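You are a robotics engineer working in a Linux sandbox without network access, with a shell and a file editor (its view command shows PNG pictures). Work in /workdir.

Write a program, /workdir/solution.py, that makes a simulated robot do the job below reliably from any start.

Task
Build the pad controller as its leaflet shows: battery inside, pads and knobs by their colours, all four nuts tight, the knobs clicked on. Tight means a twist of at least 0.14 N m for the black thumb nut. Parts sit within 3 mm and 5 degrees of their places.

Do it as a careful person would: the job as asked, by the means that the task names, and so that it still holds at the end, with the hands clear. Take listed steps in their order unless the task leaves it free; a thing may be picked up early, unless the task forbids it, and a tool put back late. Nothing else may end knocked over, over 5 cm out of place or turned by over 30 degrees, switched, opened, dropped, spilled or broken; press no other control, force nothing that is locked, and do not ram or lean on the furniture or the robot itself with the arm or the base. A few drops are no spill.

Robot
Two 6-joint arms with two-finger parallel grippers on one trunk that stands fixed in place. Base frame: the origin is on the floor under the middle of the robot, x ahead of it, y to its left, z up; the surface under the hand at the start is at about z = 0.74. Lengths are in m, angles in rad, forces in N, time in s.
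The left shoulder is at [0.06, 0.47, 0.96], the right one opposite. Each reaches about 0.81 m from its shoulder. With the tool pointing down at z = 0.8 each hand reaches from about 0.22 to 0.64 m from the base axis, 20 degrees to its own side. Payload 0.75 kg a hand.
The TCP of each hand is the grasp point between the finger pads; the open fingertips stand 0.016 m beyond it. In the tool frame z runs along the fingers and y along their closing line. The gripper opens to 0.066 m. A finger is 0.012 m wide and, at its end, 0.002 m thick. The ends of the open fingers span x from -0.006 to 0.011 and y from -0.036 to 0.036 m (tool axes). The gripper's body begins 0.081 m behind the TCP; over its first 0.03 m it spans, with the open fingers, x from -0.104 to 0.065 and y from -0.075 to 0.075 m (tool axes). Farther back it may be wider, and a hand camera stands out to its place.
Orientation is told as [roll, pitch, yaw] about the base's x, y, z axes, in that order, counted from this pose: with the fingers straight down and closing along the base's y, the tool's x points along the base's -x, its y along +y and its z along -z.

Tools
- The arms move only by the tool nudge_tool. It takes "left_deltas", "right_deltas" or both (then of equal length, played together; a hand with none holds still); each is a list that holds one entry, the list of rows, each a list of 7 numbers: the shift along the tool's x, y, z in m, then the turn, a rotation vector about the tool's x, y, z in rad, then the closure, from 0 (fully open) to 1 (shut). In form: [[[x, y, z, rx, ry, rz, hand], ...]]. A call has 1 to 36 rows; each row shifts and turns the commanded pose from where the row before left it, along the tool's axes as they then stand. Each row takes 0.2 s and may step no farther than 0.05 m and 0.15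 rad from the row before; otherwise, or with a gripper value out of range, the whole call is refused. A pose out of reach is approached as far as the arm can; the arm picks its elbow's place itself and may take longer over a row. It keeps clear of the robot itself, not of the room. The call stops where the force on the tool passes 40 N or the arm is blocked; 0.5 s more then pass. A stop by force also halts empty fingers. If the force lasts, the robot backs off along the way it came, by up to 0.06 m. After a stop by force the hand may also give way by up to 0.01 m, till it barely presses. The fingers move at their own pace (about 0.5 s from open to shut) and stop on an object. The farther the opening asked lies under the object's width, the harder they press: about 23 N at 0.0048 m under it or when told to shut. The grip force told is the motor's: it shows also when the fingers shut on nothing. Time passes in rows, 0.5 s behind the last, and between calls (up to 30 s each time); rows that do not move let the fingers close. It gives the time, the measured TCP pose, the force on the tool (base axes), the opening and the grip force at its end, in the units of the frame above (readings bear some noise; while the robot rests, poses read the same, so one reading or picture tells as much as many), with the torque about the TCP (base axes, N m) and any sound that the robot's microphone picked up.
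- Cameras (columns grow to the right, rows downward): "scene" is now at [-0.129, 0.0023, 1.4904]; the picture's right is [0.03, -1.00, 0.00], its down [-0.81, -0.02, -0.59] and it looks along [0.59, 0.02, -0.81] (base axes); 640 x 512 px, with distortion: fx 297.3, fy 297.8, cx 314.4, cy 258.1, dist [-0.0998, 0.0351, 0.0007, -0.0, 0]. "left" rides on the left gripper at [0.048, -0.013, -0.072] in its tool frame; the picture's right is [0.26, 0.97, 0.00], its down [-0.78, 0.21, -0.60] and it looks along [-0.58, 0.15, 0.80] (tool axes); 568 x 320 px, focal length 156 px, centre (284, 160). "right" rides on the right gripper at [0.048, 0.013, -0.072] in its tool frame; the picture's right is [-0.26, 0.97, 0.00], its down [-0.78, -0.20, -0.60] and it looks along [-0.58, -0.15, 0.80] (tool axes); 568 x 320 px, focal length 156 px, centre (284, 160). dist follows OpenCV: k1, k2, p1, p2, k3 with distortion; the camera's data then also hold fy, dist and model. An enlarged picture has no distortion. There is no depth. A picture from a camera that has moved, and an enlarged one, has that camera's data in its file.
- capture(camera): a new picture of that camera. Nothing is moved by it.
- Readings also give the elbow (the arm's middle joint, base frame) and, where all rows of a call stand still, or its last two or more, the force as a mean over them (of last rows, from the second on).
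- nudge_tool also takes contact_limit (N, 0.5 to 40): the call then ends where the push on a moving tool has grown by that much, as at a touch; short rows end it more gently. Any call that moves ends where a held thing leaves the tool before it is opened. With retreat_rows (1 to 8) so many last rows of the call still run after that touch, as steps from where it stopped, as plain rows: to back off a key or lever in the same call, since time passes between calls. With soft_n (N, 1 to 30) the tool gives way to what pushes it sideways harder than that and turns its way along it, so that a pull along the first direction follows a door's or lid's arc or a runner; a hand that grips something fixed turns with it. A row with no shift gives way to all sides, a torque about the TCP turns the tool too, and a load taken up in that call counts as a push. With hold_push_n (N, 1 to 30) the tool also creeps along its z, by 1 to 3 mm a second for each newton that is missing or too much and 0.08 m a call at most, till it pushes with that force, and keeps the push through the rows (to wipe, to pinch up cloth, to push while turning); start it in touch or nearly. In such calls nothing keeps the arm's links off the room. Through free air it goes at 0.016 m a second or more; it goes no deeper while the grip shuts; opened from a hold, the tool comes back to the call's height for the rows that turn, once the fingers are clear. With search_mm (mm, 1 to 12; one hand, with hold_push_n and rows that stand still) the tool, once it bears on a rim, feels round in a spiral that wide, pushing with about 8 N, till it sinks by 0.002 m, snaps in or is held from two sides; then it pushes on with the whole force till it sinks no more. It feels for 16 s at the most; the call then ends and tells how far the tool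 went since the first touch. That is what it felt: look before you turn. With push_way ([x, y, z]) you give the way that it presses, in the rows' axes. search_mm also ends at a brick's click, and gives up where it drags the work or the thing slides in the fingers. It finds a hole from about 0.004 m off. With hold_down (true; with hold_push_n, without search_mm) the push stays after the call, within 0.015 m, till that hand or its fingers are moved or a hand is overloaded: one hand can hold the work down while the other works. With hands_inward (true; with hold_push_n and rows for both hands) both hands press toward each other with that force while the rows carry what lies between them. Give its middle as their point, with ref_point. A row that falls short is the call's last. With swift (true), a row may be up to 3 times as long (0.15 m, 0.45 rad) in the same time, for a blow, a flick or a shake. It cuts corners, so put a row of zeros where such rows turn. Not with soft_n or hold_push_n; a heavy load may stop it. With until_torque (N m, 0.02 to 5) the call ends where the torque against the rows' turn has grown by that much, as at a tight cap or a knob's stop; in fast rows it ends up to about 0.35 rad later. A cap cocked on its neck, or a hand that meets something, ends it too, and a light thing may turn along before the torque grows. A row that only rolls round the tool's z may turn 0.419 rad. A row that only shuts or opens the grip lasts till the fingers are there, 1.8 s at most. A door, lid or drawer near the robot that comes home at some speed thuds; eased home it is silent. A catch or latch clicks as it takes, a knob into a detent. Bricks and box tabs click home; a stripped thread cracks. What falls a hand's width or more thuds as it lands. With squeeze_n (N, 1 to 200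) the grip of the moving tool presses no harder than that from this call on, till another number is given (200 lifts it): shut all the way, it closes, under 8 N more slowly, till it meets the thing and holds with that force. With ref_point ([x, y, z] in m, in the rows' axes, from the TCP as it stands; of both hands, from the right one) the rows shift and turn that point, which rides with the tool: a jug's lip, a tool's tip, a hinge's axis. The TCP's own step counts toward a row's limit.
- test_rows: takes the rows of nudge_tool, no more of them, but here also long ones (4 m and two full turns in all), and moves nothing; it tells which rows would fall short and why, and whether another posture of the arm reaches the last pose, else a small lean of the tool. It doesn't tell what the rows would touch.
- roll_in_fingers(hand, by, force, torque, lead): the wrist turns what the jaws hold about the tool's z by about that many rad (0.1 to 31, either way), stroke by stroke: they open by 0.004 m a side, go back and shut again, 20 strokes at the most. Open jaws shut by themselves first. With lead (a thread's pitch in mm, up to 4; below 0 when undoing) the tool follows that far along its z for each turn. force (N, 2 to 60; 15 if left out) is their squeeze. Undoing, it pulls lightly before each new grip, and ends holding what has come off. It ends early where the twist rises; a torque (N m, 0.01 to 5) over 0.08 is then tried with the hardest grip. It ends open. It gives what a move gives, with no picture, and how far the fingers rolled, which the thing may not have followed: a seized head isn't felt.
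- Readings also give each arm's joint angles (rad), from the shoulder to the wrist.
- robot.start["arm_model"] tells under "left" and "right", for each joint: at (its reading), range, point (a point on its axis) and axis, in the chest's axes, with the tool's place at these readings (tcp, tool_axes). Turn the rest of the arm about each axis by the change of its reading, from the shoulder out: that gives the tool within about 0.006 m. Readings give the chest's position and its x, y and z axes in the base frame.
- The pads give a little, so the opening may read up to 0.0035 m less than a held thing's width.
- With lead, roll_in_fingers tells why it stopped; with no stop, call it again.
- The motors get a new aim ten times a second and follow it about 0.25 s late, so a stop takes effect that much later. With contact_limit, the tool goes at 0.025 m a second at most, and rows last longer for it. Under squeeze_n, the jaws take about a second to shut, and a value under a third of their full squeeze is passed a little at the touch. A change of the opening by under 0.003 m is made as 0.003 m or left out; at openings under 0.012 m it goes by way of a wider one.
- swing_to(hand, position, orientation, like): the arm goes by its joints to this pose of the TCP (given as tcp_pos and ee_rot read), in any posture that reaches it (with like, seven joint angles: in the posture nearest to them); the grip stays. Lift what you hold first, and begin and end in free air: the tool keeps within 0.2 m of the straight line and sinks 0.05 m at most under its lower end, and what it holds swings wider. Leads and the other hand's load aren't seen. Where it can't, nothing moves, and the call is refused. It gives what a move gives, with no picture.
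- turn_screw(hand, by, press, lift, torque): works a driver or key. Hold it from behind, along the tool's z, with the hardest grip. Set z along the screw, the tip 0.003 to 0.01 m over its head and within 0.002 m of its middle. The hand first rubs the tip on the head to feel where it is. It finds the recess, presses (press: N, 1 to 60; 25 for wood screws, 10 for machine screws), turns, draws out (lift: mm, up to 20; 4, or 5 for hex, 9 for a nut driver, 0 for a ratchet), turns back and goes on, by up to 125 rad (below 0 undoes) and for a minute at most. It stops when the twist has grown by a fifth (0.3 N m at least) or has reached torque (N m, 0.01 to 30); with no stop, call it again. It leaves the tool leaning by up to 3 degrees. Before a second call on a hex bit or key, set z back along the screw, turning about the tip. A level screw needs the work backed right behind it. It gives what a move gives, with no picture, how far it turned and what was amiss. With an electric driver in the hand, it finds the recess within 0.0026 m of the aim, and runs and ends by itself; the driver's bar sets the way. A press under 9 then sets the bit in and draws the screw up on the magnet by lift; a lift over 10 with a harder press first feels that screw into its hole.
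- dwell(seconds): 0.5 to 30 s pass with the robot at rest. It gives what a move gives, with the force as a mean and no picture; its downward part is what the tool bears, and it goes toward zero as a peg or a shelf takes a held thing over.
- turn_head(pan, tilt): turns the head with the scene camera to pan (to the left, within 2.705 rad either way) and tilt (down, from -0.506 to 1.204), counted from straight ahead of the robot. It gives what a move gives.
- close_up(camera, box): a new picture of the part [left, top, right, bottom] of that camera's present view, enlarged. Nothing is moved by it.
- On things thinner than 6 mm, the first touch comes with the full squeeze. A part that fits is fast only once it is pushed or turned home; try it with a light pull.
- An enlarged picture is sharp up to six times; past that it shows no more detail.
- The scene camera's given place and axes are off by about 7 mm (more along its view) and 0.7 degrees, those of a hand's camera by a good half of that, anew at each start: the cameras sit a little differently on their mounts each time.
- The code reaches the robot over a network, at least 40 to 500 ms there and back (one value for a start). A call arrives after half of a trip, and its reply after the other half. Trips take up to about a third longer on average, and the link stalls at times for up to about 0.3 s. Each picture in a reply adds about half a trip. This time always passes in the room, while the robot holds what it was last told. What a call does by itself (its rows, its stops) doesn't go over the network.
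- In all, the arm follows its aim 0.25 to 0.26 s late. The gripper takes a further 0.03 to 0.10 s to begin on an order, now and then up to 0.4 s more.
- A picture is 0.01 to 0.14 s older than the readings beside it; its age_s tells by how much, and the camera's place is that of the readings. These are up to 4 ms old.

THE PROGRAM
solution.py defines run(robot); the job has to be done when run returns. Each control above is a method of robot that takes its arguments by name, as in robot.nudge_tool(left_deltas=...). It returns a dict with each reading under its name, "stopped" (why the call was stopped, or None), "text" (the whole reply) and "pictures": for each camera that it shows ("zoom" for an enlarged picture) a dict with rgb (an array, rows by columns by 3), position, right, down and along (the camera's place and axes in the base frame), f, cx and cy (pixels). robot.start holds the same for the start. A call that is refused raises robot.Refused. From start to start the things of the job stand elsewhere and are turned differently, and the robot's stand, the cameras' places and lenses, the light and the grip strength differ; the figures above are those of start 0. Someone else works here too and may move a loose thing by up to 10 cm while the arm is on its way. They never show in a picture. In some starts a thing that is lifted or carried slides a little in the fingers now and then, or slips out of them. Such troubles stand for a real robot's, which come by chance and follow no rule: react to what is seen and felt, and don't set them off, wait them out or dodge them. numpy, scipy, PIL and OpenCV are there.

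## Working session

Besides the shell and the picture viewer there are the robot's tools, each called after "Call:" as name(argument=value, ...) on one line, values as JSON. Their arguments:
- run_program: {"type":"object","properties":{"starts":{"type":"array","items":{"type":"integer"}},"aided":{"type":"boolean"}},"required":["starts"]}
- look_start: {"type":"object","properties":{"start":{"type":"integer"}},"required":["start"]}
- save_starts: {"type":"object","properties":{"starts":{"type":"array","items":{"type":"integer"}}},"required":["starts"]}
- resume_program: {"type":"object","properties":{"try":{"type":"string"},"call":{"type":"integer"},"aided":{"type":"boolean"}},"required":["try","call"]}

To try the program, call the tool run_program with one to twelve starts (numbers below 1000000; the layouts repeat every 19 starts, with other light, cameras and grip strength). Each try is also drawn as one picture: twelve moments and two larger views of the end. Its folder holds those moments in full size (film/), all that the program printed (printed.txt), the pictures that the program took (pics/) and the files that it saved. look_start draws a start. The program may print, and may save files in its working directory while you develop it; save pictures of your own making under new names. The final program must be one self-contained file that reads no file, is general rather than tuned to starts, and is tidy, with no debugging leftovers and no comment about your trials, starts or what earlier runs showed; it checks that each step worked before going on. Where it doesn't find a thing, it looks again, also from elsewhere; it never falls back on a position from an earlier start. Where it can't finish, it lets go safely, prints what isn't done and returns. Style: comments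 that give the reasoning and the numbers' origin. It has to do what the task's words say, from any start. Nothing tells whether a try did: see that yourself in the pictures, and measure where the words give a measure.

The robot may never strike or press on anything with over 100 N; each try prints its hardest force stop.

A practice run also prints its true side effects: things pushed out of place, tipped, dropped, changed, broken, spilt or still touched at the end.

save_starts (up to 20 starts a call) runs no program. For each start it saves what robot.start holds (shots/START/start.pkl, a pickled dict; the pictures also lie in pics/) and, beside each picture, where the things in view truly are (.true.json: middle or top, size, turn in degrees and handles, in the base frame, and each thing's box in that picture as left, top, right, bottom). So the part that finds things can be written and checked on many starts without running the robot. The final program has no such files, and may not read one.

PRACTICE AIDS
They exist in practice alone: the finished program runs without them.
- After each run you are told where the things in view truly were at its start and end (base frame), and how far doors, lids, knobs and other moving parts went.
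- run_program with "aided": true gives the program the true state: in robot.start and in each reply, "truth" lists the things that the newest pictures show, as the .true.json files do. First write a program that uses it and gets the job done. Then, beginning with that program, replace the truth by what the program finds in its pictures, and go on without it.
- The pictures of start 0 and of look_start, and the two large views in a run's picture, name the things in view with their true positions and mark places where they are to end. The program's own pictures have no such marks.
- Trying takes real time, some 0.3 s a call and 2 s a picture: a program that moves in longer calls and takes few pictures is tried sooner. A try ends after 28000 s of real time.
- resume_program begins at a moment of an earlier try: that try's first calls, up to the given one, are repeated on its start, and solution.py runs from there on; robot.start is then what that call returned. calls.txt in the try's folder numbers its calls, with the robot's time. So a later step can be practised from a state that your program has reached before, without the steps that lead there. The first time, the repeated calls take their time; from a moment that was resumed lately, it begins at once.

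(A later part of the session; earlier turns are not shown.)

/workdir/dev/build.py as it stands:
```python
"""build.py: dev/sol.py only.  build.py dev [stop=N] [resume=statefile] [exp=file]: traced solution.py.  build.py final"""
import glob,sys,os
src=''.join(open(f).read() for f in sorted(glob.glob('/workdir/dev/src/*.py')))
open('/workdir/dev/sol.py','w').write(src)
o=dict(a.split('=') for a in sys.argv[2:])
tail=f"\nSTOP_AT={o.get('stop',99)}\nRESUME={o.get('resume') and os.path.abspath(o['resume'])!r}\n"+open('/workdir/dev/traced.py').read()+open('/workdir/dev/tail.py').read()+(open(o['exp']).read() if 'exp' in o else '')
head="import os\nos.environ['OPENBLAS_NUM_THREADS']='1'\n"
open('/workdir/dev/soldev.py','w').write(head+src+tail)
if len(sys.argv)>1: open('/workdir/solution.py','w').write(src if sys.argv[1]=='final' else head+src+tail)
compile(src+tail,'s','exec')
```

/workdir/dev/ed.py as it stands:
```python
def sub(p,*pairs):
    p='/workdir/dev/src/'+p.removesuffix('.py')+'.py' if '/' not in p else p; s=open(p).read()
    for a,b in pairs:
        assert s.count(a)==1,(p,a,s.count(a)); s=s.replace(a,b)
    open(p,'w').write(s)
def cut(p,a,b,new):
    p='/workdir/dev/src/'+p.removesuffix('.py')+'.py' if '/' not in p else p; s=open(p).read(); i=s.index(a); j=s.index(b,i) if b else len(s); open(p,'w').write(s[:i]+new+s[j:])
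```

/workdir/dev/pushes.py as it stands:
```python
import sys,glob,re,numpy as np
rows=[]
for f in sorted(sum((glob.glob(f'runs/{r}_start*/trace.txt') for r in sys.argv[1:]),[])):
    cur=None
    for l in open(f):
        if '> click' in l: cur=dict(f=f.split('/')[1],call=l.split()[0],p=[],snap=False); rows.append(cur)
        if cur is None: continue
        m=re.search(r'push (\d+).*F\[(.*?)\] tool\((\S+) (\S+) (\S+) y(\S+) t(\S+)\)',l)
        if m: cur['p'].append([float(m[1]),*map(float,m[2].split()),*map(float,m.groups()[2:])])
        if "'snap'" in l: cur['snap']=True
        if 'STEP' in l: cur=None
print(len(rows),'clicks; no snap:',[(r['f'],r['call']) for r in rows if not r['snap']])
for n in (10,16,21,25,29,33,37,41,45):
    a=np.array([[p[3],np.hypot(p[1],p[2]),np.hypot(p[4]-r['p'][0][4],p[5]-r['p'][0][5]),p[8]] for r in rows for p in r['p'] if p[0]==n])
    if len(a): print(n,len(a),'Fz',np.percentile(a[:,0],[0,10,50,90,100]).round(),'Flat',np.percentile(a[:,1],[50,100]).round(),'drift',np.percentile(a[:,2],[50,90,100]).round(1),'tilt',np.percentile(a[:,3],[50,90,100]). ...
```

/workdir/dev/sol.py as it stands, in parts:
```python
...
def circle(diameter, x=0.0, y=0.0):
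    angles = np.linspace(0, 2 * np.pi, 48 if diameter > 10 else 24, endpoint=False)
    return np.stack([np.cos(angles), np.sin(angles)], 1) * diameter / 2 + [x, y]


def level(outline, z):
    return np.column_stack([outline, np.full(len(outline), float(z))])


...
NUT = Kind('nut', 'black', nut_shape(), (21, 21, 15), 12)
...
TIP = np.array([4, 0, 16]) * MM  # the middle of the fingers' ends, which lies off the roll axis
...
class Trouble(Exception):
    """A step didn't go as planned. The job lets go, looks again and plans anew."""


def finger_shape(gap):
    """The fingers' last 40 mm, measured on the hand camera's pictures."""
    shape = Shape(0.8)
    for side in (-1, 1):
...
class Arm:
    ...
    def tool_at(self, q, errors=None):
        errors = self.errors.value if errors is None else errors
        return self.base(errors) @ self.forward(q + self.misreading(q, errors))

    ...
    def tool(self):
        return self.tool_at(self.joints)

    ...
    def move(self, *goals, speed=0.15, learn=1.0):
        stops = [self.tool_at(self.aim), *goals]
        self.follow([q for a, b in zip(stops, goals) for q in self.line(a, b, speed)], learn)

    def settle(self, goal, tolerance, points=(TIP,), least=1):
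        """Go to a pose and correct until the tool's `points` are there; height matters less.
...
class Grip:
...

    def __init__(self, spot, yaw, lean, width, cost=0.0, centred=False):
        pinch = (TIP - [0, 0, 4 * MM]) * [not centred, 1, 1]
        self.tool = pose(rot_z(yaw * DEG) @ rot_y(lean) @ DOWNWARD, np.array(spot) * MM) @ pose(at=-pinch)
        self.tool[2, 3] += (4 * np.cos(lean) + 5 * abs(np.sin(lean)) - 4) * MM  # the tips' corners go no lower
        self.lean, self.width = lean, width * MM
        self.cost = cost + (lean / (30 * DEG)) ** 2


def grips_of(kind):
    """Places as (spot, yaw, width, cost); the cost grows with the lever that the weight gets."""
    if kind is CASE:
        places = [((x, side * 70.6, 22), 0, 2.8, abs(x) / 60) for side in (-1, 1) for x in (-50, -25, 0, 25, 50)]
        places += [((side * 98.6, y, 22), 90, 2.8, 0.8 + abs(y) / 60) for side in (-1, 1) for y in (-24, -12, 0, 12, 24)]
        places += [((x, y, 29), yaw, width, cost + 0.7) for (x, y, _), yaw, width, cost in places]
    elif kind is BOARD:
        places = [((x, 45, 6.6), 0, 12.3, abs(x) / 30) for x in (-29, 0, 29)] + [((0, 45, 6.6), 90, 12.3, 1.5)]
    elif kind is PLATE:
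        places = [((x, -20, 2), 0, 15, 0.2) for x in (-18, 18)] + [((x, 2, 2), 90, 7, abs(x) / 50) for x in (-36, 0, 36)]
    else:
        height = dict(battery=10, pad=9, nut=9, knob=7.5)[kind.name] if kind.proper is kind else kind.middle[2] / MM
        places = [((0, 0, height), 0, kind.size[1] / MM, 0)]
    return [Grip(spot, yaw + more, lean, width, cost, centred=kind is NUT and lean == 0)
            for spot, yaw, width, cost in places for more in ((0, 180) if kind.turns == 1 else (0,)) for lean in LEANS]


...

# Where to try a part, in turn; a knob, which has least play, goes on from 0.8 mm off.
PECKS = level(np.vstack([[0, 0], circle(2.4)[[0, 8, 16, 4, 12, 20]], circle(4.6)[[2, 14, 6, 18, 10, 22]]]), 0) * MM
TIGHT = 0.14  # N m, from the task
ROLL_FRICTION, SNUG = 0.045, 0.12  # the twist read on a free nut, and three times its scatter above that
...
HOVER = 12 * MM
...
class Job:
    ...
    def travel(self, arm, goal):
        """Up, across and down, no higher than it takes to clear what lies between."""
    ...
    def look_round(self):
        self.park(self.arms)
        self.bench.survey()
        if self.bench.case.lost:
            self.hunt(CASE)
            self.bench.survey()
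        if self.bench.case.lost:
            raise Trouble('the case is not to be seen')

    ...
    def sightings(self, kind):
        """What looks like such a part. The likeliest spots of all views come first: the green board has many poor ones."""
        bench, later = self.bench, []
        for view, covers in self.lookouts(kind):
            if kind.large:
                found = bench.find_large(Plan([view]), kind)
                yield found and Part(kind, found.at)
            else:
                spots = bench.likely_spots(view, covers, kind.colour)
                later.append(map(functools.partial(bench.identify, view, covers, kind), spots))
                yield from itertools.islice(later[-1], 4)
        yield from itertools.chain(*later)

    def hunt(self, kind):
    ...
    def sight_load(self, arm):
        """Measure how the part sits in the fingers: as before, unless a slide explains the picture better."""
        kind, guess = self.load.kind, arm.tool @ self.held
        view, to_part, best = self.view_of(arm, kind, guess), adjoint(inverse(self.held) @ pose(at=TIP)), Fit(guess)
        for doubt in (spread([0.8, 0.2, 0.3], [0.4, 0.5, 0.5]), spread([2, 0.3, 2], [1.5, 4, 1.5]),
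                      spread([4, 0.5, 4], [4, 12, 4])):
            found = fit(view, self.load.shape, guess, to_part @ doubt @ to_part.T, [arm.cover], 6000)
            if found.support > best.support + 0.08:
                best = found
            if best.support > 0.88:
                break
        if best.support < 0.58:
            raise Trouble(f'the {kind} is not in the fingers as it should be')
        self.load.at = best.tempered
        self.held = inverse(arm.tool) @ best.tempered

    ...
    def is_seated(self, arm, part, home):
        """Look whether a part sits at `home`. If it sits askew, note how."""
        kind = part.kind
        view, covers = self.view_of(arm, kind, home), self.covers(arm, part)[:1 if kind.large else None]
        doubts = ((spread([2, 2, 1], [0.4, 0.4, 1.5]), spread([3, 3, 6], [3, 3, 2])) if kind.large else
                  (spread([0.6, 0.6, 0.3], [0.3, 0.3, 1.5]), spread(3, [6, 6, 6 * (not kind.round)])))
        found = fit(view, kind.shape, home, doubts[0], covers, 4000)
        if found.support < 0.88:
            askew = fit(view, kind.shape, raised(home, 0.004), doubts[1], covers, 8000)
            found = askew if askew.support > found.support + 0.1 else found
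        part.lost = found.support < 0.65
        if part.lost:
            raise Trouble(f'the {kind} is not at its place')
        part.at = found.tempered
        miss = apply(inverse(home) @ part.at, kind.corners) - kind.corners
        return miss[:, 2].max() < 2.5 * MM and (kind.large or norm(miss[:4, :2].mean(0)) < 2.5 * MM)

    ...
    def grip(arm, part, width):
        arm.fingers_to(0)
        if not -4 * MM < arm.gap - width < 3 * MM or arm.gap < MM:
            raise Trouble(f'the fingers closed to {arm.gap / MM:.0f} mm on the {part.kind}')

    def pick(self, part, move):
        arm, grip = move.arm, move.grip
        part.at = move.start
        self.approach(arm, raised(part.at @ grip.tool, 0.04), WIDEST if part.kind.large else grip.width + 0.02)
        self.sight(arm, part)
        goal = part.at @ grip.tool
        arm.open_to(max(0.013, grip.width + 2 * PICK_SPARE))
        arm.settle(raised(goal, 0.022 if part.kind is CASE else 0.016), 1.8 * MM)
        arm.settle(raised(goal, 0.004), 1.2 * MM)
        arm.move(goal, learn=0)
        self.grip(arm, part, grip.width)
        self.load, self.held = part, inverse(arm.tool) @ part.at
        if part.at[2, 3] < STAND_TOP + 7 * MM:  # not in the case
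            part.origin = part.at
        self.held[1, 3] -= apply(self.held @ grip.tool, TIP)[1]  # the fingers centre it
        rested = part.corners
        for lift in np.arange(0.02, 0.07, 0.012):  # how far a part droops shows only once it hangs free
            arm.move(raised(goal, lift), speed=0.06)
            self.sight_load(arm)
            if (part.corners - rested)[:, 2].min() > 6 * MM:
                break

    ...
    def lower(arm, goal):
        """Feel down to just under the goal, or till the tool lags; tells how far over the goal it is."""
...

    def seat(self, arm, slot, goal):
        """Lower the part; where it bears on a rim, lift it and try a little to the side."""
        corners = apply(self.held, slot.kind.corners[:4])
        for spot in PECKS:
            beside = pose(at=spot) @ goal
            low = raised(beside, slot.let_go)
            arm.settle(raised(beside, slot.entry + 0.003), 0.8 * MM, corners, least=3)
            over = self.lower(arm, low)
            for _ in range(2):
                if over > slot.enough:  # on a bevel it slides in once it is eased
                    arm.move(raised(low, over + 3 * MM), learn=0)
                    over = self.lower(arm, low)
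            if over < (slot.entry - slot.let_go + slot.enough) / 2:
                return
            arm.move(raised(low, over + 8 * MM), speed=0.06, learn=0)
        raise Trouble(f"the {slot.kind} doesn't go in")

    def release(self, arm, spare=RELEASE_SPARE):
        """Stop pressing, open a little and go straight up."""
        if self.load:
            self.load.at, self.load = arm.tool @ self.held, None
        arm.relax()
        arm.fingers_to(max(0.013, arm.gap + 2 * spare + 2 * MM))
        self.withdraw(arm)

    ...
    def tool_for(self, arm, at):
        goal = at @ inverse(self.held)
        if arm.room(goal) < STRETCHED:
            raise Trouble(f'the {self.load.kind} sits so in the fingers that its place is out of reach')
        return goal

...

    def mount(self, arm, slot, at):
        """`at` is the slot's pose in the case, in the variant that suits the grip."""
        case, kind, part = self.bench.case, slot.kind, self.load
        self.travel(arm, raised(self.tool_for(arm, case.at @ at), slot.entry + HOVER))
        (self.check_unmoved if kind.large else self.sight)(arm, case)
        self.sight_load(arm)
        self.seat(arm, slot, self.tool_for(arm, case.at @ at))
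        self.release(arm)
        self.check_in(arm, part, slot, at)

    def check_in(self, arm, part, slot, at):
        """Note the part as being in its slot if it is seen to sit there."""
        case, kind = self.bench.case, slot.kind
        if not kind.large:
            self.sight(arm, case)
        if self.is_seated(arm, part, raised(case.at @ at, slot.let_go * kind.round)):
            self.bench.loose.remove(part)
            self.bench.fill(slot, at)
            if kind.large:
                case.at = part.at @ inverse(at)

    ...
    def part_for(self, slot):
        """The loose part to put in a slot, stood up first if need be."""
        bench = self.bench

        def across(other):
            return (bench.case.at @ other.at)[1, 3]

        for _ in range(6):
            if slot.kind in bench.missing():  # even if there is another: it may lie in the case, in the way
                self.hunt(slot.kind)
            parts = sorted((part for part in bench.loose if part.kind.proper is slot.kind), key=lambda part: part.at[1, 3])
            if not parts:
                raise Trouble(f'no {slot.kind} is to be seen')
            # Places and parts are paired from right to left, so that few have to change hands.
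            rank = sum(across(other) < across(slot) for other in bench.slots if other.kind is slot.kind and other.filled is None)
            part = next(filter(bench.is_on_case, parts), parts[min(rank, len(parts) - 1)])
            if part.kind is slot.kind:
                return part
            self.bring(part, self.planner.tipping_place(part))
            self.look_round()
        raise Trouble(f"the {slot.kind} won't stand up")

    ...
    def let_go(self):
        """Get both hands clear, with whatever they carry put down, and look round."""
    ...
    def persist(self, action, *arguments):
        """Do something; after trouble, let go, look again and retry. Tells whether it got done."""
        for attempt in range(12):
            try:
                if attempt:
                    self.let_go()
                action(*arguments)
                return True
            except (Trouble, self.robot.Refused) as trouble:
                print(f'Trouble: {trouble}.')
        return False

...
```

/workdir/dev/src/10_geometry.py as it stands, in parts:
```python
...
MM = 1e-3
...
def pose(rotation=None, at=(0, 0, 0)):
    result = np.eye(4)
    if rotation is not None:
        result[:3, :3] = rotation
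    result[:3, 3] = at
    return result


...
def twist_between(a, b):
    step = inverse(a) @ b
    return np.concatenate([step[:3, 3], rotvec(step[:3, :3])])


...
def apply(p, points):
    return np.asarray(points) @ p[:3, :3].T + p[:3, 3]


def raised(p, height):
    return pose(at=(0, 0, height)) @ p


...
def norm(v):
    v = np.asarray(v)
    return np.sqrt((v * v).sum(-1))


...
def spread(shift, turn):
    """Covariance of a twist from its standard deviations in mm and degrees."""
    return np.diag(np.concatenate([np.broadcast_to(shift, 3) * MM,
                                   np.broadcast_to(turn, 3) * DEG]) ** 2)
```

View /tmp/a.png

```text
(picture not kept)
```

```bash
cd /workdir && cat > dev/before.sh <<'E'
# before.sh rundir pattern lines : the trace lines before each TROUBLE that matches
grep -vE "inspect|find_large|survey|identify| roll |fingers_to|fit#" runs/$1/trace.txt | grep -B$3 "TROUBLE.*$2" | cut -c1-${4:-170}
E
sh dev/before.sh 029_start43 "closed to" 4; sh dev/before.sh 029_start56 "sits so" 5; sh dev/before.sh 029_start56 "didn't click" 18 | grep -E "push|lower"; sh dev/before.sh 029_start60 "as it should" 4; grep -B8 "TROUBLE.*as it should" runs/029_start60/trace.txt | grep -E "sight_load s|fingers_to" | cut -c1-120
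```

```text
 579    764 > pick plate(548.5 -170.9 19.2 y-91.1 t0.1) move right c0.9 lean-10 at[ 0.   2.7 -1.1] gy90 ->(336.3 -68.4 38.1 y89.7 t0.2)
 581    772   sight right plate(548.5 -170.9 19.2 y-91.1 t0.1) = None (547.9 -170.6 19.5 y-91.1 t0.2) true-est [10.1  6.6 -1.5] y-91.0 t0  
 583    774   settle (551.7 -170.7 50.8 y-1.1 t10.2) 1.80 = 1.02  [2 calls] 
 587    778   settle (551.7 -170.7 38.8 y-1.1 t10.2) 1.20 = 0.95  [4 calls] 
 589    780   TROUBLE pick the fingers closed to 0 mm on the plate
--
 601    799 > pick plate(549.0 -170.7 18.9 y-91.2 t0.1) move right c0.9 lean-10 at[ 0.   2.7 -1.1] gy90 ->(336.3 -68.3 37.9 y89.7 t0.1)
 603    806   sight right plate(549.0 -170.7 18.9 y-91.2 t0.1) = None (549.1 -170.4 21.3 y-91.3 t0.3) true-est [ 8.9  6.4 -3.3] y-91.0 t0  
 604    808   settle (552.9 -170.5 52.6 y-1.3 t10.3) 1.80 = 1.21   
 605    809   settle (552.9 -170.5 40.6 y-1.3 t10.3) 1.20 = 0.85   
 607    811   TROUBLE pick the fingers closed to 0 mm on the plate
  84    143     settle (388.3 95.1 37.7 y-78.9 t0.1) 1.80 = 1.02  [2 calls] 
  86    144     settle (388.3 95.1 25.7 y-78.9 t0.1) 1.20 = 0.37  [2 calls] 
  90    148     sight_load left = None held tip-in-part [ 1.4 -0.3  6.3] up-in-tool [-0.5  0.4] gap 23.9 true-est [-8.  -2.3 -0.1] y101.0 t0  
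  90    148   > set_down left (420.0 160.0 0.0 y-30.0 t0.0)
  92    151     sight_load left = None held tip-in-part [-0.6 -0.1  3.8] up-in-tool [39.   2.4] gap 23.9 true-est [-6.6 -2.3 -2.2] y150.0 t0  
  92    151     TROUBLE set_down the yellow pad sits so in the fingers that its place is out of reach
--
 430    588   sight left blue pad(345.2 243.5 -0.0 y28.9 t0.2) = None (345.8 242.8 0.6 y30.2 t0.0) true-est [-6.8 -0.8 -1.1] y30.0 t0  
 431    590   settle (349.3 244.8 37.6 y30.2 t0.0) 1.80 = 1.01   
 433    592   settle (349.3 244.8 25.6 y30.2 t0.0) 1.20 = 0.77  [2 calls] 
 437    596   sight_load left = None held tip-in-part [-0.3 -0.1  4.6] up-in-tool [38.6  2.3] gap 23.9 true-est [-6.  -0.6 -1.3] y30.0 t1  
 437    596 > mount left slot blue pad [-54. -42.] (-54.0 -42.0 -710.4 y180.0 t0.0)
 437    596   TROUBLE mount the blue pad sits so in the fingers that its place is out of reach
1258   1559     lower right (434.7 -47.6 61.2 y-29.7 t0.1) = -1.29 F[ 0.8 -1.   7.4] tool(434.2 -47.8 59.9 y-29.7 t0.1) [6 calls] 
1276   1579   lower right (433.1 -42.7 66.0 y50.9 t0.0) = 8.13 F[ 1.5  1.9 13.3] tool(431.1 -41.8 74.2 y51.1 t0.4) [4 calls] 
1277   1580   push 10 arr(6,) = None F[7.8 8.2 3. ] tool(429.7 -43.1 74.3 y50.8 t0.5)  
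1278   1582   push 16 arr(6,) = None F[-1.6 -4.1 14.1] tool(429.0 -42.6 73.6 y51.1 t0.3)  
1410   1987   settle (442.5 -150.0 62.0 y-34.3 t29.2) 1.20 = 0.27   
1414   1991   sight_load right = None held tip-in-part [ 8.1 -0.1  3.5] up-in-tool [-27.1  -2.5] gap 13.7   
1414   1991 > mount right slot purple knob [ 0. 45.] (0.1 44.7 -701.2 y90.1 t0.1)
1416   1994   sight right case(394.1 -145.6 1.5 y-93.7 t0.1) = None (394.2 -145.5 1.1 y-93.8 t0.1) true-est [-4.1  5.5 -1.7] y-94.0 t0  
1417   1994   TROUBLE sight_load the purple knob is not in the fingers as it should be
--
1488   2087   settle (441.5 -150.6 62.8 y-33.4 t18.0) 1.20 = 0.55   
1492   2091   sight_load right = None held tip-in-part [4.  0.2 0.4] up-in-tool [-12.3   0.8] gap 14.1   
1492   2091 > mount right slot purple knob [ 0. 45.] (-0.5 45.2 -700.7 y90.2 t0.3)
1494   2095   sight right case(394.2 -145.4 1.5 y-93.7 t0.1) = None (394.1 -145.5 1.6 y-93.8 t0.1) true-est [-4.2  5.5 -2.2] y-94.0 t0  
1495   2095   TROUBLE sight_load the purple knob is not in the fingers as it should be
1414   1991     fit#309 sight_load s0.67 L66 d[-6.5  0.2  6.3  3.3 27.7 -2. ]
1417   1994     fit#311 sight_load s0.47 L65 d[ 0.1 -0.  -0.2  0.2 -0.1 -0.1]
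1417   1994     fit#311 sight_load s0.54 L64 d[ 0.1 -0.2 -1.1  0.7  7.2  0.7]
1417   1994     fit#311 sight_load s0.55 L64 d[ 2.2 -1.1 -3.6 -0.8  9.6  3.7]
1492   2091     fit#326 sight_load s0.72 L64 d[-4.5 -0.4  3.7 -0.4 21.2  0.4]
1495   2095     fit#328 sight_load s0.57 L66 d[-0.1  0.2  0.1  0.1  0.4 -0.2]
1495   2095     fit#328 sight_load s0.61 L65 d[-0.9 -0.2 -0.1  0.1  8.9  0.3]
1495   2095     fit#328 sight_load s0.62 L65 d[-0.9 -0.2 -0.1  0.1  9.   0.3]
```

```bash
cd /workdir && grep -B3 "TROUBLE.*closed to" runs/029_start43/trace.txt | grep fingers_to | cut -c1-120; grep -A14 "> pick plate" runs/029_start43/trace.txt | tail -12 | grep -E "sight|fingers_to" | cut -c1-150; grep -B5 "TROUBLE.*sits so" runs/029_start56/trace.txt | grep "fit#" | cut -c1-100;  grep -E "purple knob" runs/029_start60/trace.txt | grep -E " sight |> pick|identify" | cut -c1-170;  awk '$1>=1400 && $1<=1412' runs/029_start60/trace.txt | grep "fit#" | cut -c1-100
```

```text
 589    780   fingers_to 0 = None gap 0.0 tool(551.3 -171.8 37.8 y-1.0 t10.5)  
 607    811   fingers_to 0 = None gap 0.0 tool(553.5 -171.0 38.6 y-1.1 t10.6)  
 647    883   fingers_to 0 = None gap 6.1 tool(342.4 -77.6 63.6 y169.4 t3.4)  
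 649    884     fit#184 sight_load s0.90 L1207 d[ 0.1 -0.3  0.1 -0.1 -0.1 -0. ]
 649    884   sight_load right = None held tip-in-part [-0.1  2.  -2.8] up-in-tool [-0.1 -0.1] gap 6.1 true-est [9.1 6.8 0.2] y80.0 t4  
 652    887     fit#186 sight_load s0.91 L1209 d[ 0.  0. -0. -0.  0.  0.]
 652    887   sight_load right = None held tip-in-part [-0.1  2.  -2.7] up-in-tool [-0.1 -0.1] gap 6.1 true-est [ 9.   7.5 -0.4] y90.0 t1  
  92    151       fit#36 sight_load s0.77 L87 d[ 0.   0.1 -0.2 -0.  -0.   0.1]
  92    151       fit#36 sight_load s0.81 L87 d[ 0.2 -0.7 -0.1  0.5 -2.8  0.3]
  92    151       fit#36 sight_load s0.88 L79 d[  4.6  -0.3   3.5  -3.2 -41.1  -0.2]
 437    596     fit#122 sight_load s0.77 L87 d[-0.4 -0.3 -0.5  0.2 -0.3 -0. ]
 437    596     fit#122 sight_load s0.77 L87 d[-0.3 -0.3 -0.6  0.4 -0.4 -0. ]
 437    596     fit#122 sight_load s0.86 L80 d[  4.5  -0.1   2.8  -4.6 -42.   -0.6]
1358   1905 > pick purple knob(340.0 87.0 -0.0 y0.0 t0.1) move left c0.9 lean0 at[0.  0.  3.5] gy0 ->(340.0 20.0 0.0 y90.0 t0.0)
1361   1916   sight left purple knob(340.0 87.0 -0.0 y90.0 t0.1) = None (338.6 86.8 0.9 y90.0 t0.1)   
1377   1934   sight left purple knob(340.0 20.0 0.0 y90.0 t0.0) = None (341.2 19.6 0.8 y90.0 t0.1)   
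1377   1934 > pick purple knob(341.2 19.6 0.8 y90.0 t0.1) move right c0.7 lean0 at[0.  0.  3.5] gy0 ->(438.7 -148.5 40.2 y-3.5 t0.1)
1380   1949   sight right purple knob(341.2 19.6 0.8 y-90.0 t0.1) = None (340.6 19.2 0.4 y-90.0 t0.0)   
1406   1980 > pick purple knob(444.1 -150.7 39.9 y-3.6 t16.4) move right c0.3 lean0 at[0.  0.  3.5] gy0 ->(438.7 -148.5 40.2 y-3.5 t0.1)
1408   1984   sight right purple knob(444.1 -150.7 39.9 y-33.6 t16.4) = None (446.6 -154.4 39.0 y-34.3 t29.2)   
1429   2011     sight right purple knob(340.0 20.0 0.0 y0.0 t0.0) = None (340.9 21.7 -0.0 y-0.0 t0.0)   
1435   2016 > pick purple knob(343.5 22.7 -0.0 y-0.0 t0.0) move right c0.8 lean0 at[0.  0.  3.5] gy0 ->(439.3 -147.8 40.8 y-3.6 t0.2)
1437   2027   sight right purple knob(343.5 22.7 -0.0 y-90.0 t0.0) = None (341.1 21.9 0.4 y-90.0 t0.0)   
1484   2080 > pick purple knob(443.1 -150.8 40.5 y-3.7 t16.0) move right c0.3 lean0 at[0.  0.  3.5] gy0 ->(439.3 -147.8 40.8 y-3.6 t0.2)
1486   2084   sight right purple knob(443.1 -150.8 40.5 y-33.7 t16.0) = None (443.6 -151.3 39.1 y-33.4 t18.0)   
1507   2111     sight right purple knob(320.0 20.0 0.0 y-30.0 t0.0) = None (321.6 20.3 0.2 y-30.0 t0.0)   
1513   2117 > pick purple knob(324.4 20.7 -0.0 y-0.0 t0.0) move right c0.6 lean0 at[0.  0.  3.5] gy0 ->(439.5 -147.8 40.7 y-3.5 t0.2)
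1515   2127   sight right purple knob(324.4 20.7 -0.0 y-60.0 t0.0) = None (322.5 20.5 1.0 y-60.0 t0.1)   
1539   2155 > pick purple knob(442.5 -151.5 40.4 y-3.8 t15.7) move right c0.3 lean0 at[0.  0.  3.5] gy0 ->(439.5 -147.8 40.7 y-3.5 t0.2)
1541   2159   sight right purple knob(442.5 -151.5 40.4 y-3.8 t15.7) = None (443.2 -150.8 37.1 y-3.6 t8.2)   
1405   1980     fit#306 sight s0.91 L882 d[ 1.  -0.6  1.5 -0.1 -0.1  0. ]
1406   1980     fit#307 is_seated s0.67 L93 d[ 0.2  0.6 -0.7 -0.1 -0.4  0.2]
1406   1980     fit#307 is_seated s0.88 L80 d[  6.2  -2.4  -9.2  -8.9 -15.7  -0.1]
1408   1984     fit#308 sight s0.78 L83 d[  4.7  -2.   -2.5  -5.4 -15.8   0. ]
```

```bash
cd /workdir && python dev/show.py runs/029_start56 2 700 36- 122 runs/029_start60 307- 308- 309- runs/029_start43 $(grep -B6 "TROUBLE.*closed to" runs/029_start43/trace.txt | grep -o "fit#[0-9]*" | head -1 | cut -c5-); awk '$1>=607 && $1<=647' runs/029_start43/trace.txt | grep -E "> pick|sight_load [lr]|fingers_to 0|TROUBLE|sight right" | cut -c1-150
```

```text
 607    811   fingers_to 0 = None gap 0.0 tool(553.5 -171.0 38.6 y-1.1 t10.6)  
 607    811   TROUBLE pick the fingers closed to 0 mm on the plate
 619    830 sight right case(336.2 -68.3 1.1 y89.7 t0.2) = None (335.6 -69.9 0.4 y89.7 t0.3) true-est [ 7.4  7.8 -1. ] y90.0 t0  
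 619    830 > pick plate(549.0 -170.7 18.9 y-91.2 t0.1) move right c0.9 lean-10 at[ 0.   2.7 -1.1] gy90 ->(336.3 -68.4 38.0 y89.7 t0.2)
 621    838   sight right plate(549.0 -170.7 18.9 y-91.2 t0.1) = None (548.8 -170.7 19.8 y-91.2 t0.2) true-est [ 9.2  6.7 -1.8] y-91.0 t0  
 626    844   fingers_to 0 = None gap 6.1 tool(553.3 -170.7 35.0 y-1.3 t10.4)  
 628    845   sight_load right = None held tip-in-part [-0.2  4.2 -0.3] up-in-tool [-9.7 -0.1] gap 6.1 true-est [ 9.5  6.5 -0.4] y-91.0 t0  
 629    853   TROUBLE mount the right arm stopped in row 33 (right hand): the held thing left the tool
 641    876 sight right case(335.6 -69.9 0.4 y89.7 t0.3) = None (335.9 -69.4 0.9 y89.5 t0.1) true-est [ 7.1  7.4 -1.5] y90.0 t0  
 641    876 > pick plate(347.8 -78.2 51.0 y79.5 t3.4) move right c0.5 lean0 at[ 0.  2. -2.] gy90 ->(335.6 -69.7 37.3 y89.7 t0.3)
 643    879   sight right plate(347.8 -78.2 51.0 y79.5 t3.4) = None (347.4 -79.4 50.1 y79.5 t3.6) true-est [ 8.5  7.4 -0.1] y80.0 t3  
 647    883   fingers_to 0 = None gap 6.1 tool(342.4 -77.6 63.6 y169.4 t3.4)  
```

View /tmp/a.png

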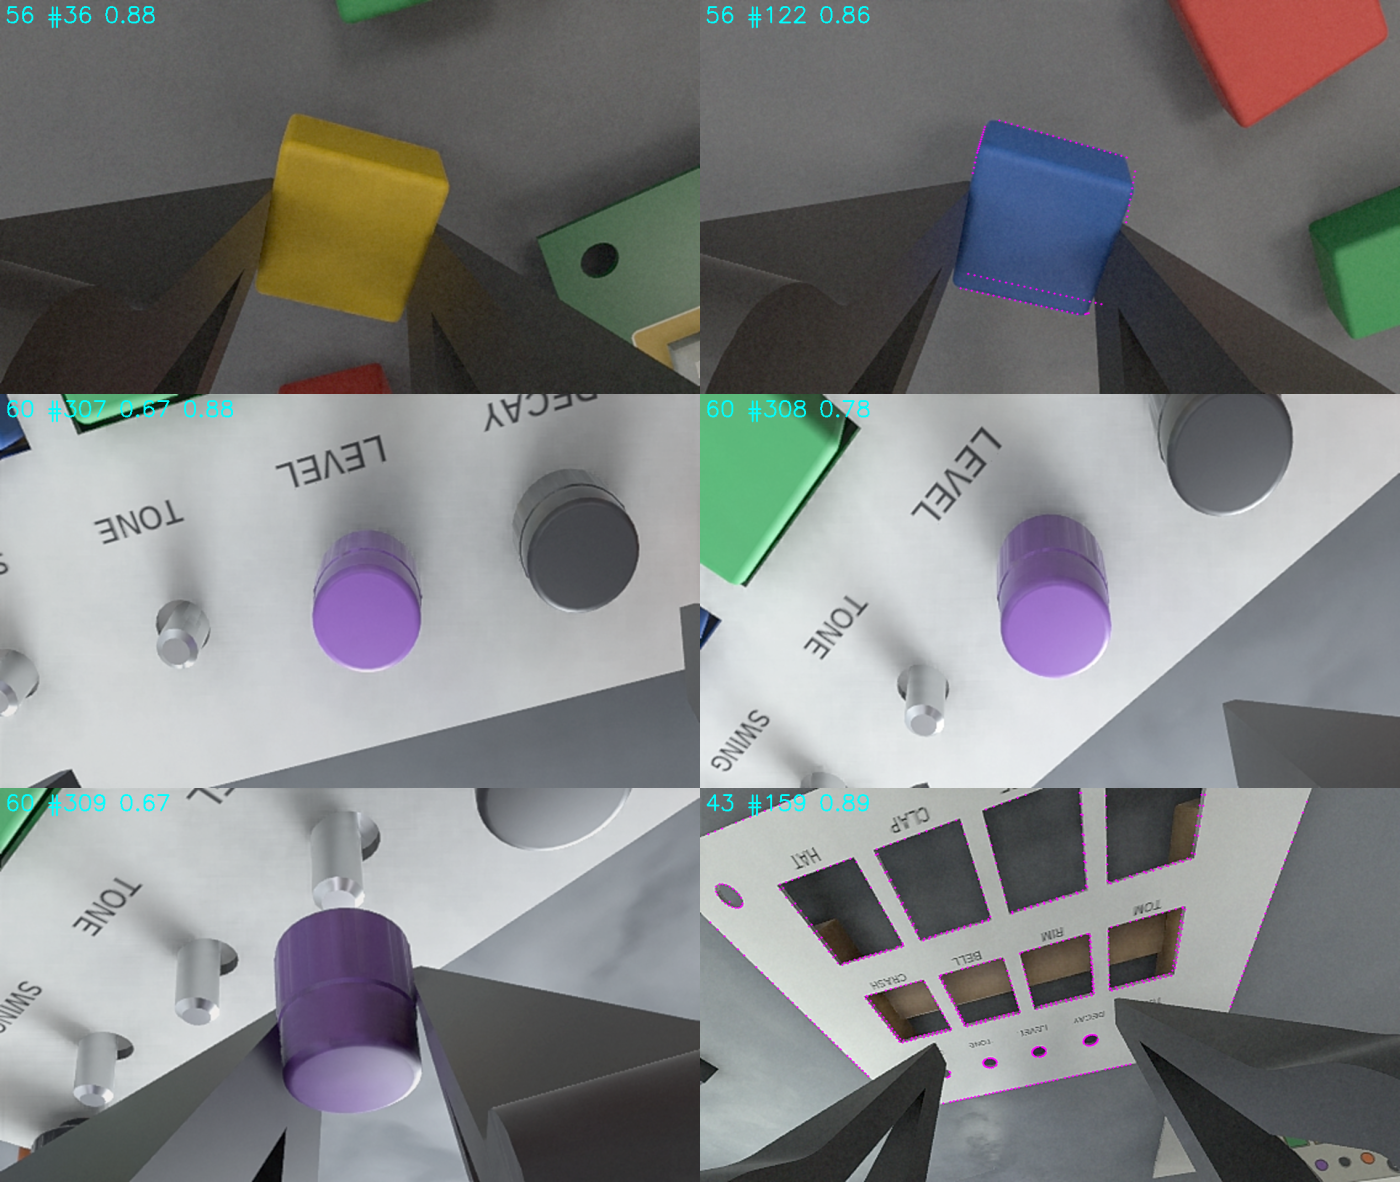

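```bash
cd /workdir && grep -n "class Fit" -A22 dev/src/40_fit.py && cat > /tmp/e.py <<'E'
import sys; sys.path.insert(0,'/workdir/dev')
from ed import *
sub('75_planning',
("def __init__(self, spot, yaw, lean, width, cost=0.0, centred=False):\n        pinch = (TIP - [0, 0, 4 * MM]) * [not centred, 1, 1]\n","def __init__(self, spot, yaw, lean, width, cost):\n        pinch = TIP - [0, 0, 4 * MM]\n"),
("width, cost, centred=kind is NUT and lean == 0)","width, cost)"))
cut('80_job','# Where to try a part','TIGHT =','''# Where to try a part, in turn; a knob, which has least play, goes on from 0.8 mm off.
PECKS = level(np.vstack([np.zeros((2, 2)), circle(2.4)[[0, 8, 16]], circle(4.4)[[4, 12, 20, 0, 8, 16]]]), 0) * MM
''')
cut('80_job','    def seat(','    def release(','''    def seat(self, arm, slot, goal):
        """Lower the part, and tell whether it went in."""
        corners, low = apply(self.held, slot.kind.corners[:4]), raised(goal, slot.let_go)
        arm.settle(raised(goal, slot.entry + 0.003), 0.8 * MM, corners, least=3)
        over = self.lower(arm, low)
        for _ in range(2):
            if over > slot.enough:  # on a bevel it slides in once it is eased
                arm.move(raised(low, over + 3 * MM), learn=0)
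                over = self.lower(arm, low)
        if over > (slot.entry - slot.let_go + slot.enough) / 2:
            return False
        if slot.kind.round:  # if it has given way in the fingers instead, it would fall off its pin
            self.sight_load(arm)
        return norm((apply(self.held, slot.kind.corners[:4]) - corners).mean(0)) < 3 * MM

''')
cut('80_job','    def mount(','    def check_in(','''    def mount(self, arm, slot, at):
        """`at` is the slot's pose in the case, in the variant that suits the grip."""
        case, kind, part = self.bench.case, slot.kind, self.load
        for spot in PECKS:
            self.travel(arm, raised(self.tool_for(arm, case.at @ at), slot.entry + HOVER))
            (self.check_unmoved if kind.large else self.sight)(arm, case)
            self.sight_load(arm)
            if self.seat(arm, slot, pose(at=spot) @ self.tool_for(arm, case.at @ at)):
                self.release(arm)
                return self.check_in(arm, part, slot, at)
        raise Trouble(f"the {kind} doesn't go in")

''')
sub('80_job',
("            if found.support > best.support + 0.08:\n","            if found.beats(best):\n"),
("askew if askew.support > found.support + 0.1 else found","askew if askew.beats(found) else found"),
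('''        doubts = ((spread([2, 2, 1], [0.4, 0.4, 1.5]), spread([3, 3, 6], [3, 3, 2])) if kind.large else
                  (spread([0.6, 0.6, 0.3], [0.3, 0.3, 1.5]), spread(3, [6, 6, 6 * (not kind.round)])))
''','''        if kind.large:
            doubts = spread([2, 2, 1], [0.4, 0.4, 1.5]), spread([3, 3, 6], [3, 3, 2])
        elif kind.round:
            doubts = spread([0.8, 0.8, 2], [0.5, 0.5, 0]), spread(3, [6, 6, 0])
        else:
            doubts = spread([0.8, 0.8, 0.5], [0.3, 0.3, 1.5]), spread(3, 6)
'''),
('''        return miss[:, 2].max() < 2.5''','''        if kind.round:  # beside its pin it would be 9 mm off, and on the pin's tip 6 mm higher
            return norm(miss[:, :2].mean(0)) < 5 * MM and miss[:, 2].mean() < 3 * MM
        return miss[:, 2].max() < 2.5'''),
('''        arm.move(goal, learn=0)
        self.grip(arm, part, grip.width)
''','''        arm.move(goal, learn=0)
        for _ in range(3):  # fingers that stop short would close over the thin plate
            short = arm.tool[2, 3] - goal[2, 3]
            if MM < short < 5 * MM:
                arm.move(raised(arm.tool_at(arm.aim), -0.7 * short), learn=0)
        self.grip(arm, part, grip.width)
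'''),
("        yield from itertools.chain(*later)\n","        yield from itertools.chain(*later[:3])\n"),
("raise Trouble(f'no {slot.kind} is to be seen')","raise Trouble(f'no {slot.kind} is to be seen', weight=6)"),
("raise Trouble('the case is not to be seen')","raise Trouble('the case is not to be seen', weight=4)"),
('''        for attempt in range(12):
            try:
                if attempt:
                    self.let_go()
                action(*arguments)
                return True
            except (Trouble, self.robot.Refused) as trouble:
                print(f'Trouble: {trouble}.')
''','''        setbacks = 0
        while setbacks < 12:
            try:
                if setbacks:
                    self.let_go()
                action(*arguments)
                return True
            except (Trouble, self.robot.Refused) as trouble:
                print(f'Trouble: {trouble}.')
                setbacks += getattr(trouble, 'weight', 1)
'''))
sub('60_arm',('''    """A step didn't go as planned. The job lets go, looks again and plans anew."""
''','''    """A step didn't go as planned. The job lets go, looks again and plans anew."""

    def __init__(self, what, weight=1):
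        super().__init__(what)
        self.weight = weight  # more where trying again is less likely to help
'''))
E
python /tmp/e.py
```

```text
139:class Fit:
140-    """A pose with the information (inverse covariance) that the picture gave about it."""
141-
142-    def __init__(self, at, information=np.zeros((6, 6)), support=0.0, length=0.0, tempered=None):
143-        self.at = at
144-        self.information = information
145-        self.support = support  # the share of the expected edges that were found
146-        self.length = length  # how much edge was in view
147-        self.tempered = at if tempered is None else tempered  # nearer the guess where edges tell little
148-
149-    @property
150-    def merit(self):
151-        """For choosing between shapes: an edge that is found counts for one, a missing one against it."""
152-        return (self.support - 0.6) * np.sqrt(self.length)
153-
154-
155-def search(view, shape, at, covariance, covers, budget):
156-    """Rate a grid of poses over 2.5 standard deviations; give its peaks, with its step in pixels."""
157-    outline = Outline(view, shape, at, covers, 110)
158-    if outline.count < 8:
159-        return
160-    root = np.linalg.cholesky(covariance + 1e-14 * np.eye(6))
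161-    flow = outline.flow.reshape(-1, 6) @ root
```

```bash
cd /workdir && cat > /tmp/e.py <<'E'
import sys; sys.path.insert(0,'/workdir/dev')
from ed import *
sub('40_fit',('''np.sqrt(self.length)
''','''np.sqrt(self.length)

    def beats(self, likelier):
        """The farther a fit is turned, the more it has to gain: tilted the other way, a part looks much the same."""
        return self.support > likelier.support + 0.08 + 0.3 * norm(twist_between(likelier.at, self.at)[3:])
'''))
sub('80_job',("for _ in range(3):  # fingers that stop short","for _ in range(2):  # fingers that stop short"))
E
python /tmp/e.py; python dev/build.py dev; python dev/pushes.py 029; grep -h " nip " runs/029_start*/trace.txt | sed 's/.*= //' | awk '{printf "%d ", $1}' | fold -w 200; echo; grep -B3 "TROUBLE.*left the tool" runs/029_start43/trace.txt | cut -c1-150 | head -5; for d in runs/029_start*; do awk -v d=$d '/> seat/{k=$7 $8;n=0;on=1} on&&/ settle /{n++} on&&/ lower /{m++} on&&/fingers_to|TROUBLE/{if(m>1)printf "%s:%d/%d ",k,n,m; on=0;m=0} END{print d}' $d/trace.txt | sed 's/\[[-0-9.]*//g'; done
```

```text
56 clicks; no snap: [('029_start56', '1264')]
10 55 Fz [ 1.  8. 11. 14. 14.] Flat [ 3. 11.] drift [0. 0. 0.] tilt [0.3 0.7 1. ]
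16 50 Fz [11. 13. 15. 16. 18.] Flat [3. 8.] drift [0.3 0.7 0.9] tilt [0.3 0.7 0.8]
21 33 Fz [13. 16. 18. 19. 20.] Flat [2. 6.] drift [0.5 0.8 1.7] tilt [0.4 0.7 0.9]
25 22 Fz [17. 18. 20. 21. 24.] Flat [2. 6.] drift [0.5 0.8 2. ] tilt [0.3 0.7 0.9]
29 6 Fz [18. 20. 22. 22. 23.] Flat [4. 6.] drift [0.8 1.  1.2] tilt [0.4 0.6 0.6]
33 1 Fz [23. 23. 23. 23. 23.] Flat [1. 1.] drift [1.3 1.3 1.3] tilt [0.3 0.3 0.3]
37 1 Fz [26. 26. 26. 26. 26.] Flat [4. 4.] drift [1.6 1.6 1.6] tilt [0.5 0.5 0.5]
245 205 185 195 195 240 245 235 290 205 195 195 170 220 205 195 215 240 250 225 235 195 225 230 185 185 195 240 270 320 270 280 320 345 295 275 300 260 275 240 255 325 295 285 300 265 265 225 265 270 
270 
 304    419   sight_load left = None held tip-in-part [-2.6 45.1  4.5] up-in-tool [-20.2   0.3] gap 12.2 true-est [ 6.7  6.3 -0.1] y-106.0 t5  
 304    419 > mount left slot board [0. 0.] (0.0 0.0 -712.0 y0.0 t0.0)
 305    424   !! nudge_tool stopped in row 14 (left hand): the held thing left the tool; the commanded pose is now the measured one {}
 305    424   TROUBLE mount the left arm stopped in row 14 (left hand): the held thing left the tool
--
battery:2/5 nut:2/4 nut:2/6 orangeknob:2/6 blackknob:1/2 purpleknob:1/2 blackknob:3/9 orangeknob:1/3 runs/029_start43
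plate:1/3 orangeknob:3/7 blackknob:1/2 purpleknob:1/2 blackknob:1/2 runs/029_start48
battery:2/5 redpad:2/4 yellowpad:1/3 redpad:1/3 nut:1/2 orangeknob:1/2 orangeknob:1/2 runs/029_start49
yellowpad:2/5 nut:3/7 nut:9/25 runs/029_start51
board:1/2 plate:1/2 nut:1/3 orangeknob:2/4 purpleknob:1/2 runs/029_start53
battery:2/5 nut:3/7 runs/029_start54
battery:2/4 redpad:2/6 greenpad:2/6 plate:1/2 nut:1/3 orangeknob:1/2 blackknob:1/2 runs/029_start55
nut:4/10 nut:1/2 blackknob:3/9 purpleknob:1/3 orangeknob:1/2 runs/029_start56
board:1/2 greenpad:1/2 blackknob:1/2 runs/029_start57
redpad:1/3 yellowpad:2/5 nut:1/3 nut:1/2 orangeknob:2/4 blackknob:1/2 runs/029_start58
board:1/3 yellowpad:1/2 nut:2/5 nut:3/7 purpleknob:2/6 purpleknob:1/3 blackknob:1/2 runs/029_start60
bluepad:1/2 yellowpad:1/3 greenpad:2/4 nut:1/2 nut:1/3 blackknob:1/2 blackknob:1/2 orangeknob:2/5 runs/029_start61
```

```bash
cd /workdir; python dev/dry.py runs/029_start48 2>&1 | tail -3 | cut -c1-200
```

```text
48 25 moves 7s: case:l2.1/-28/L0.86>(345,-40,-90) boar:l0.8/10/L0.85 [no blue pad is to be seen] [no green pad is to be seen] plat:r0.6/0/L0.91
peak MB 90
```

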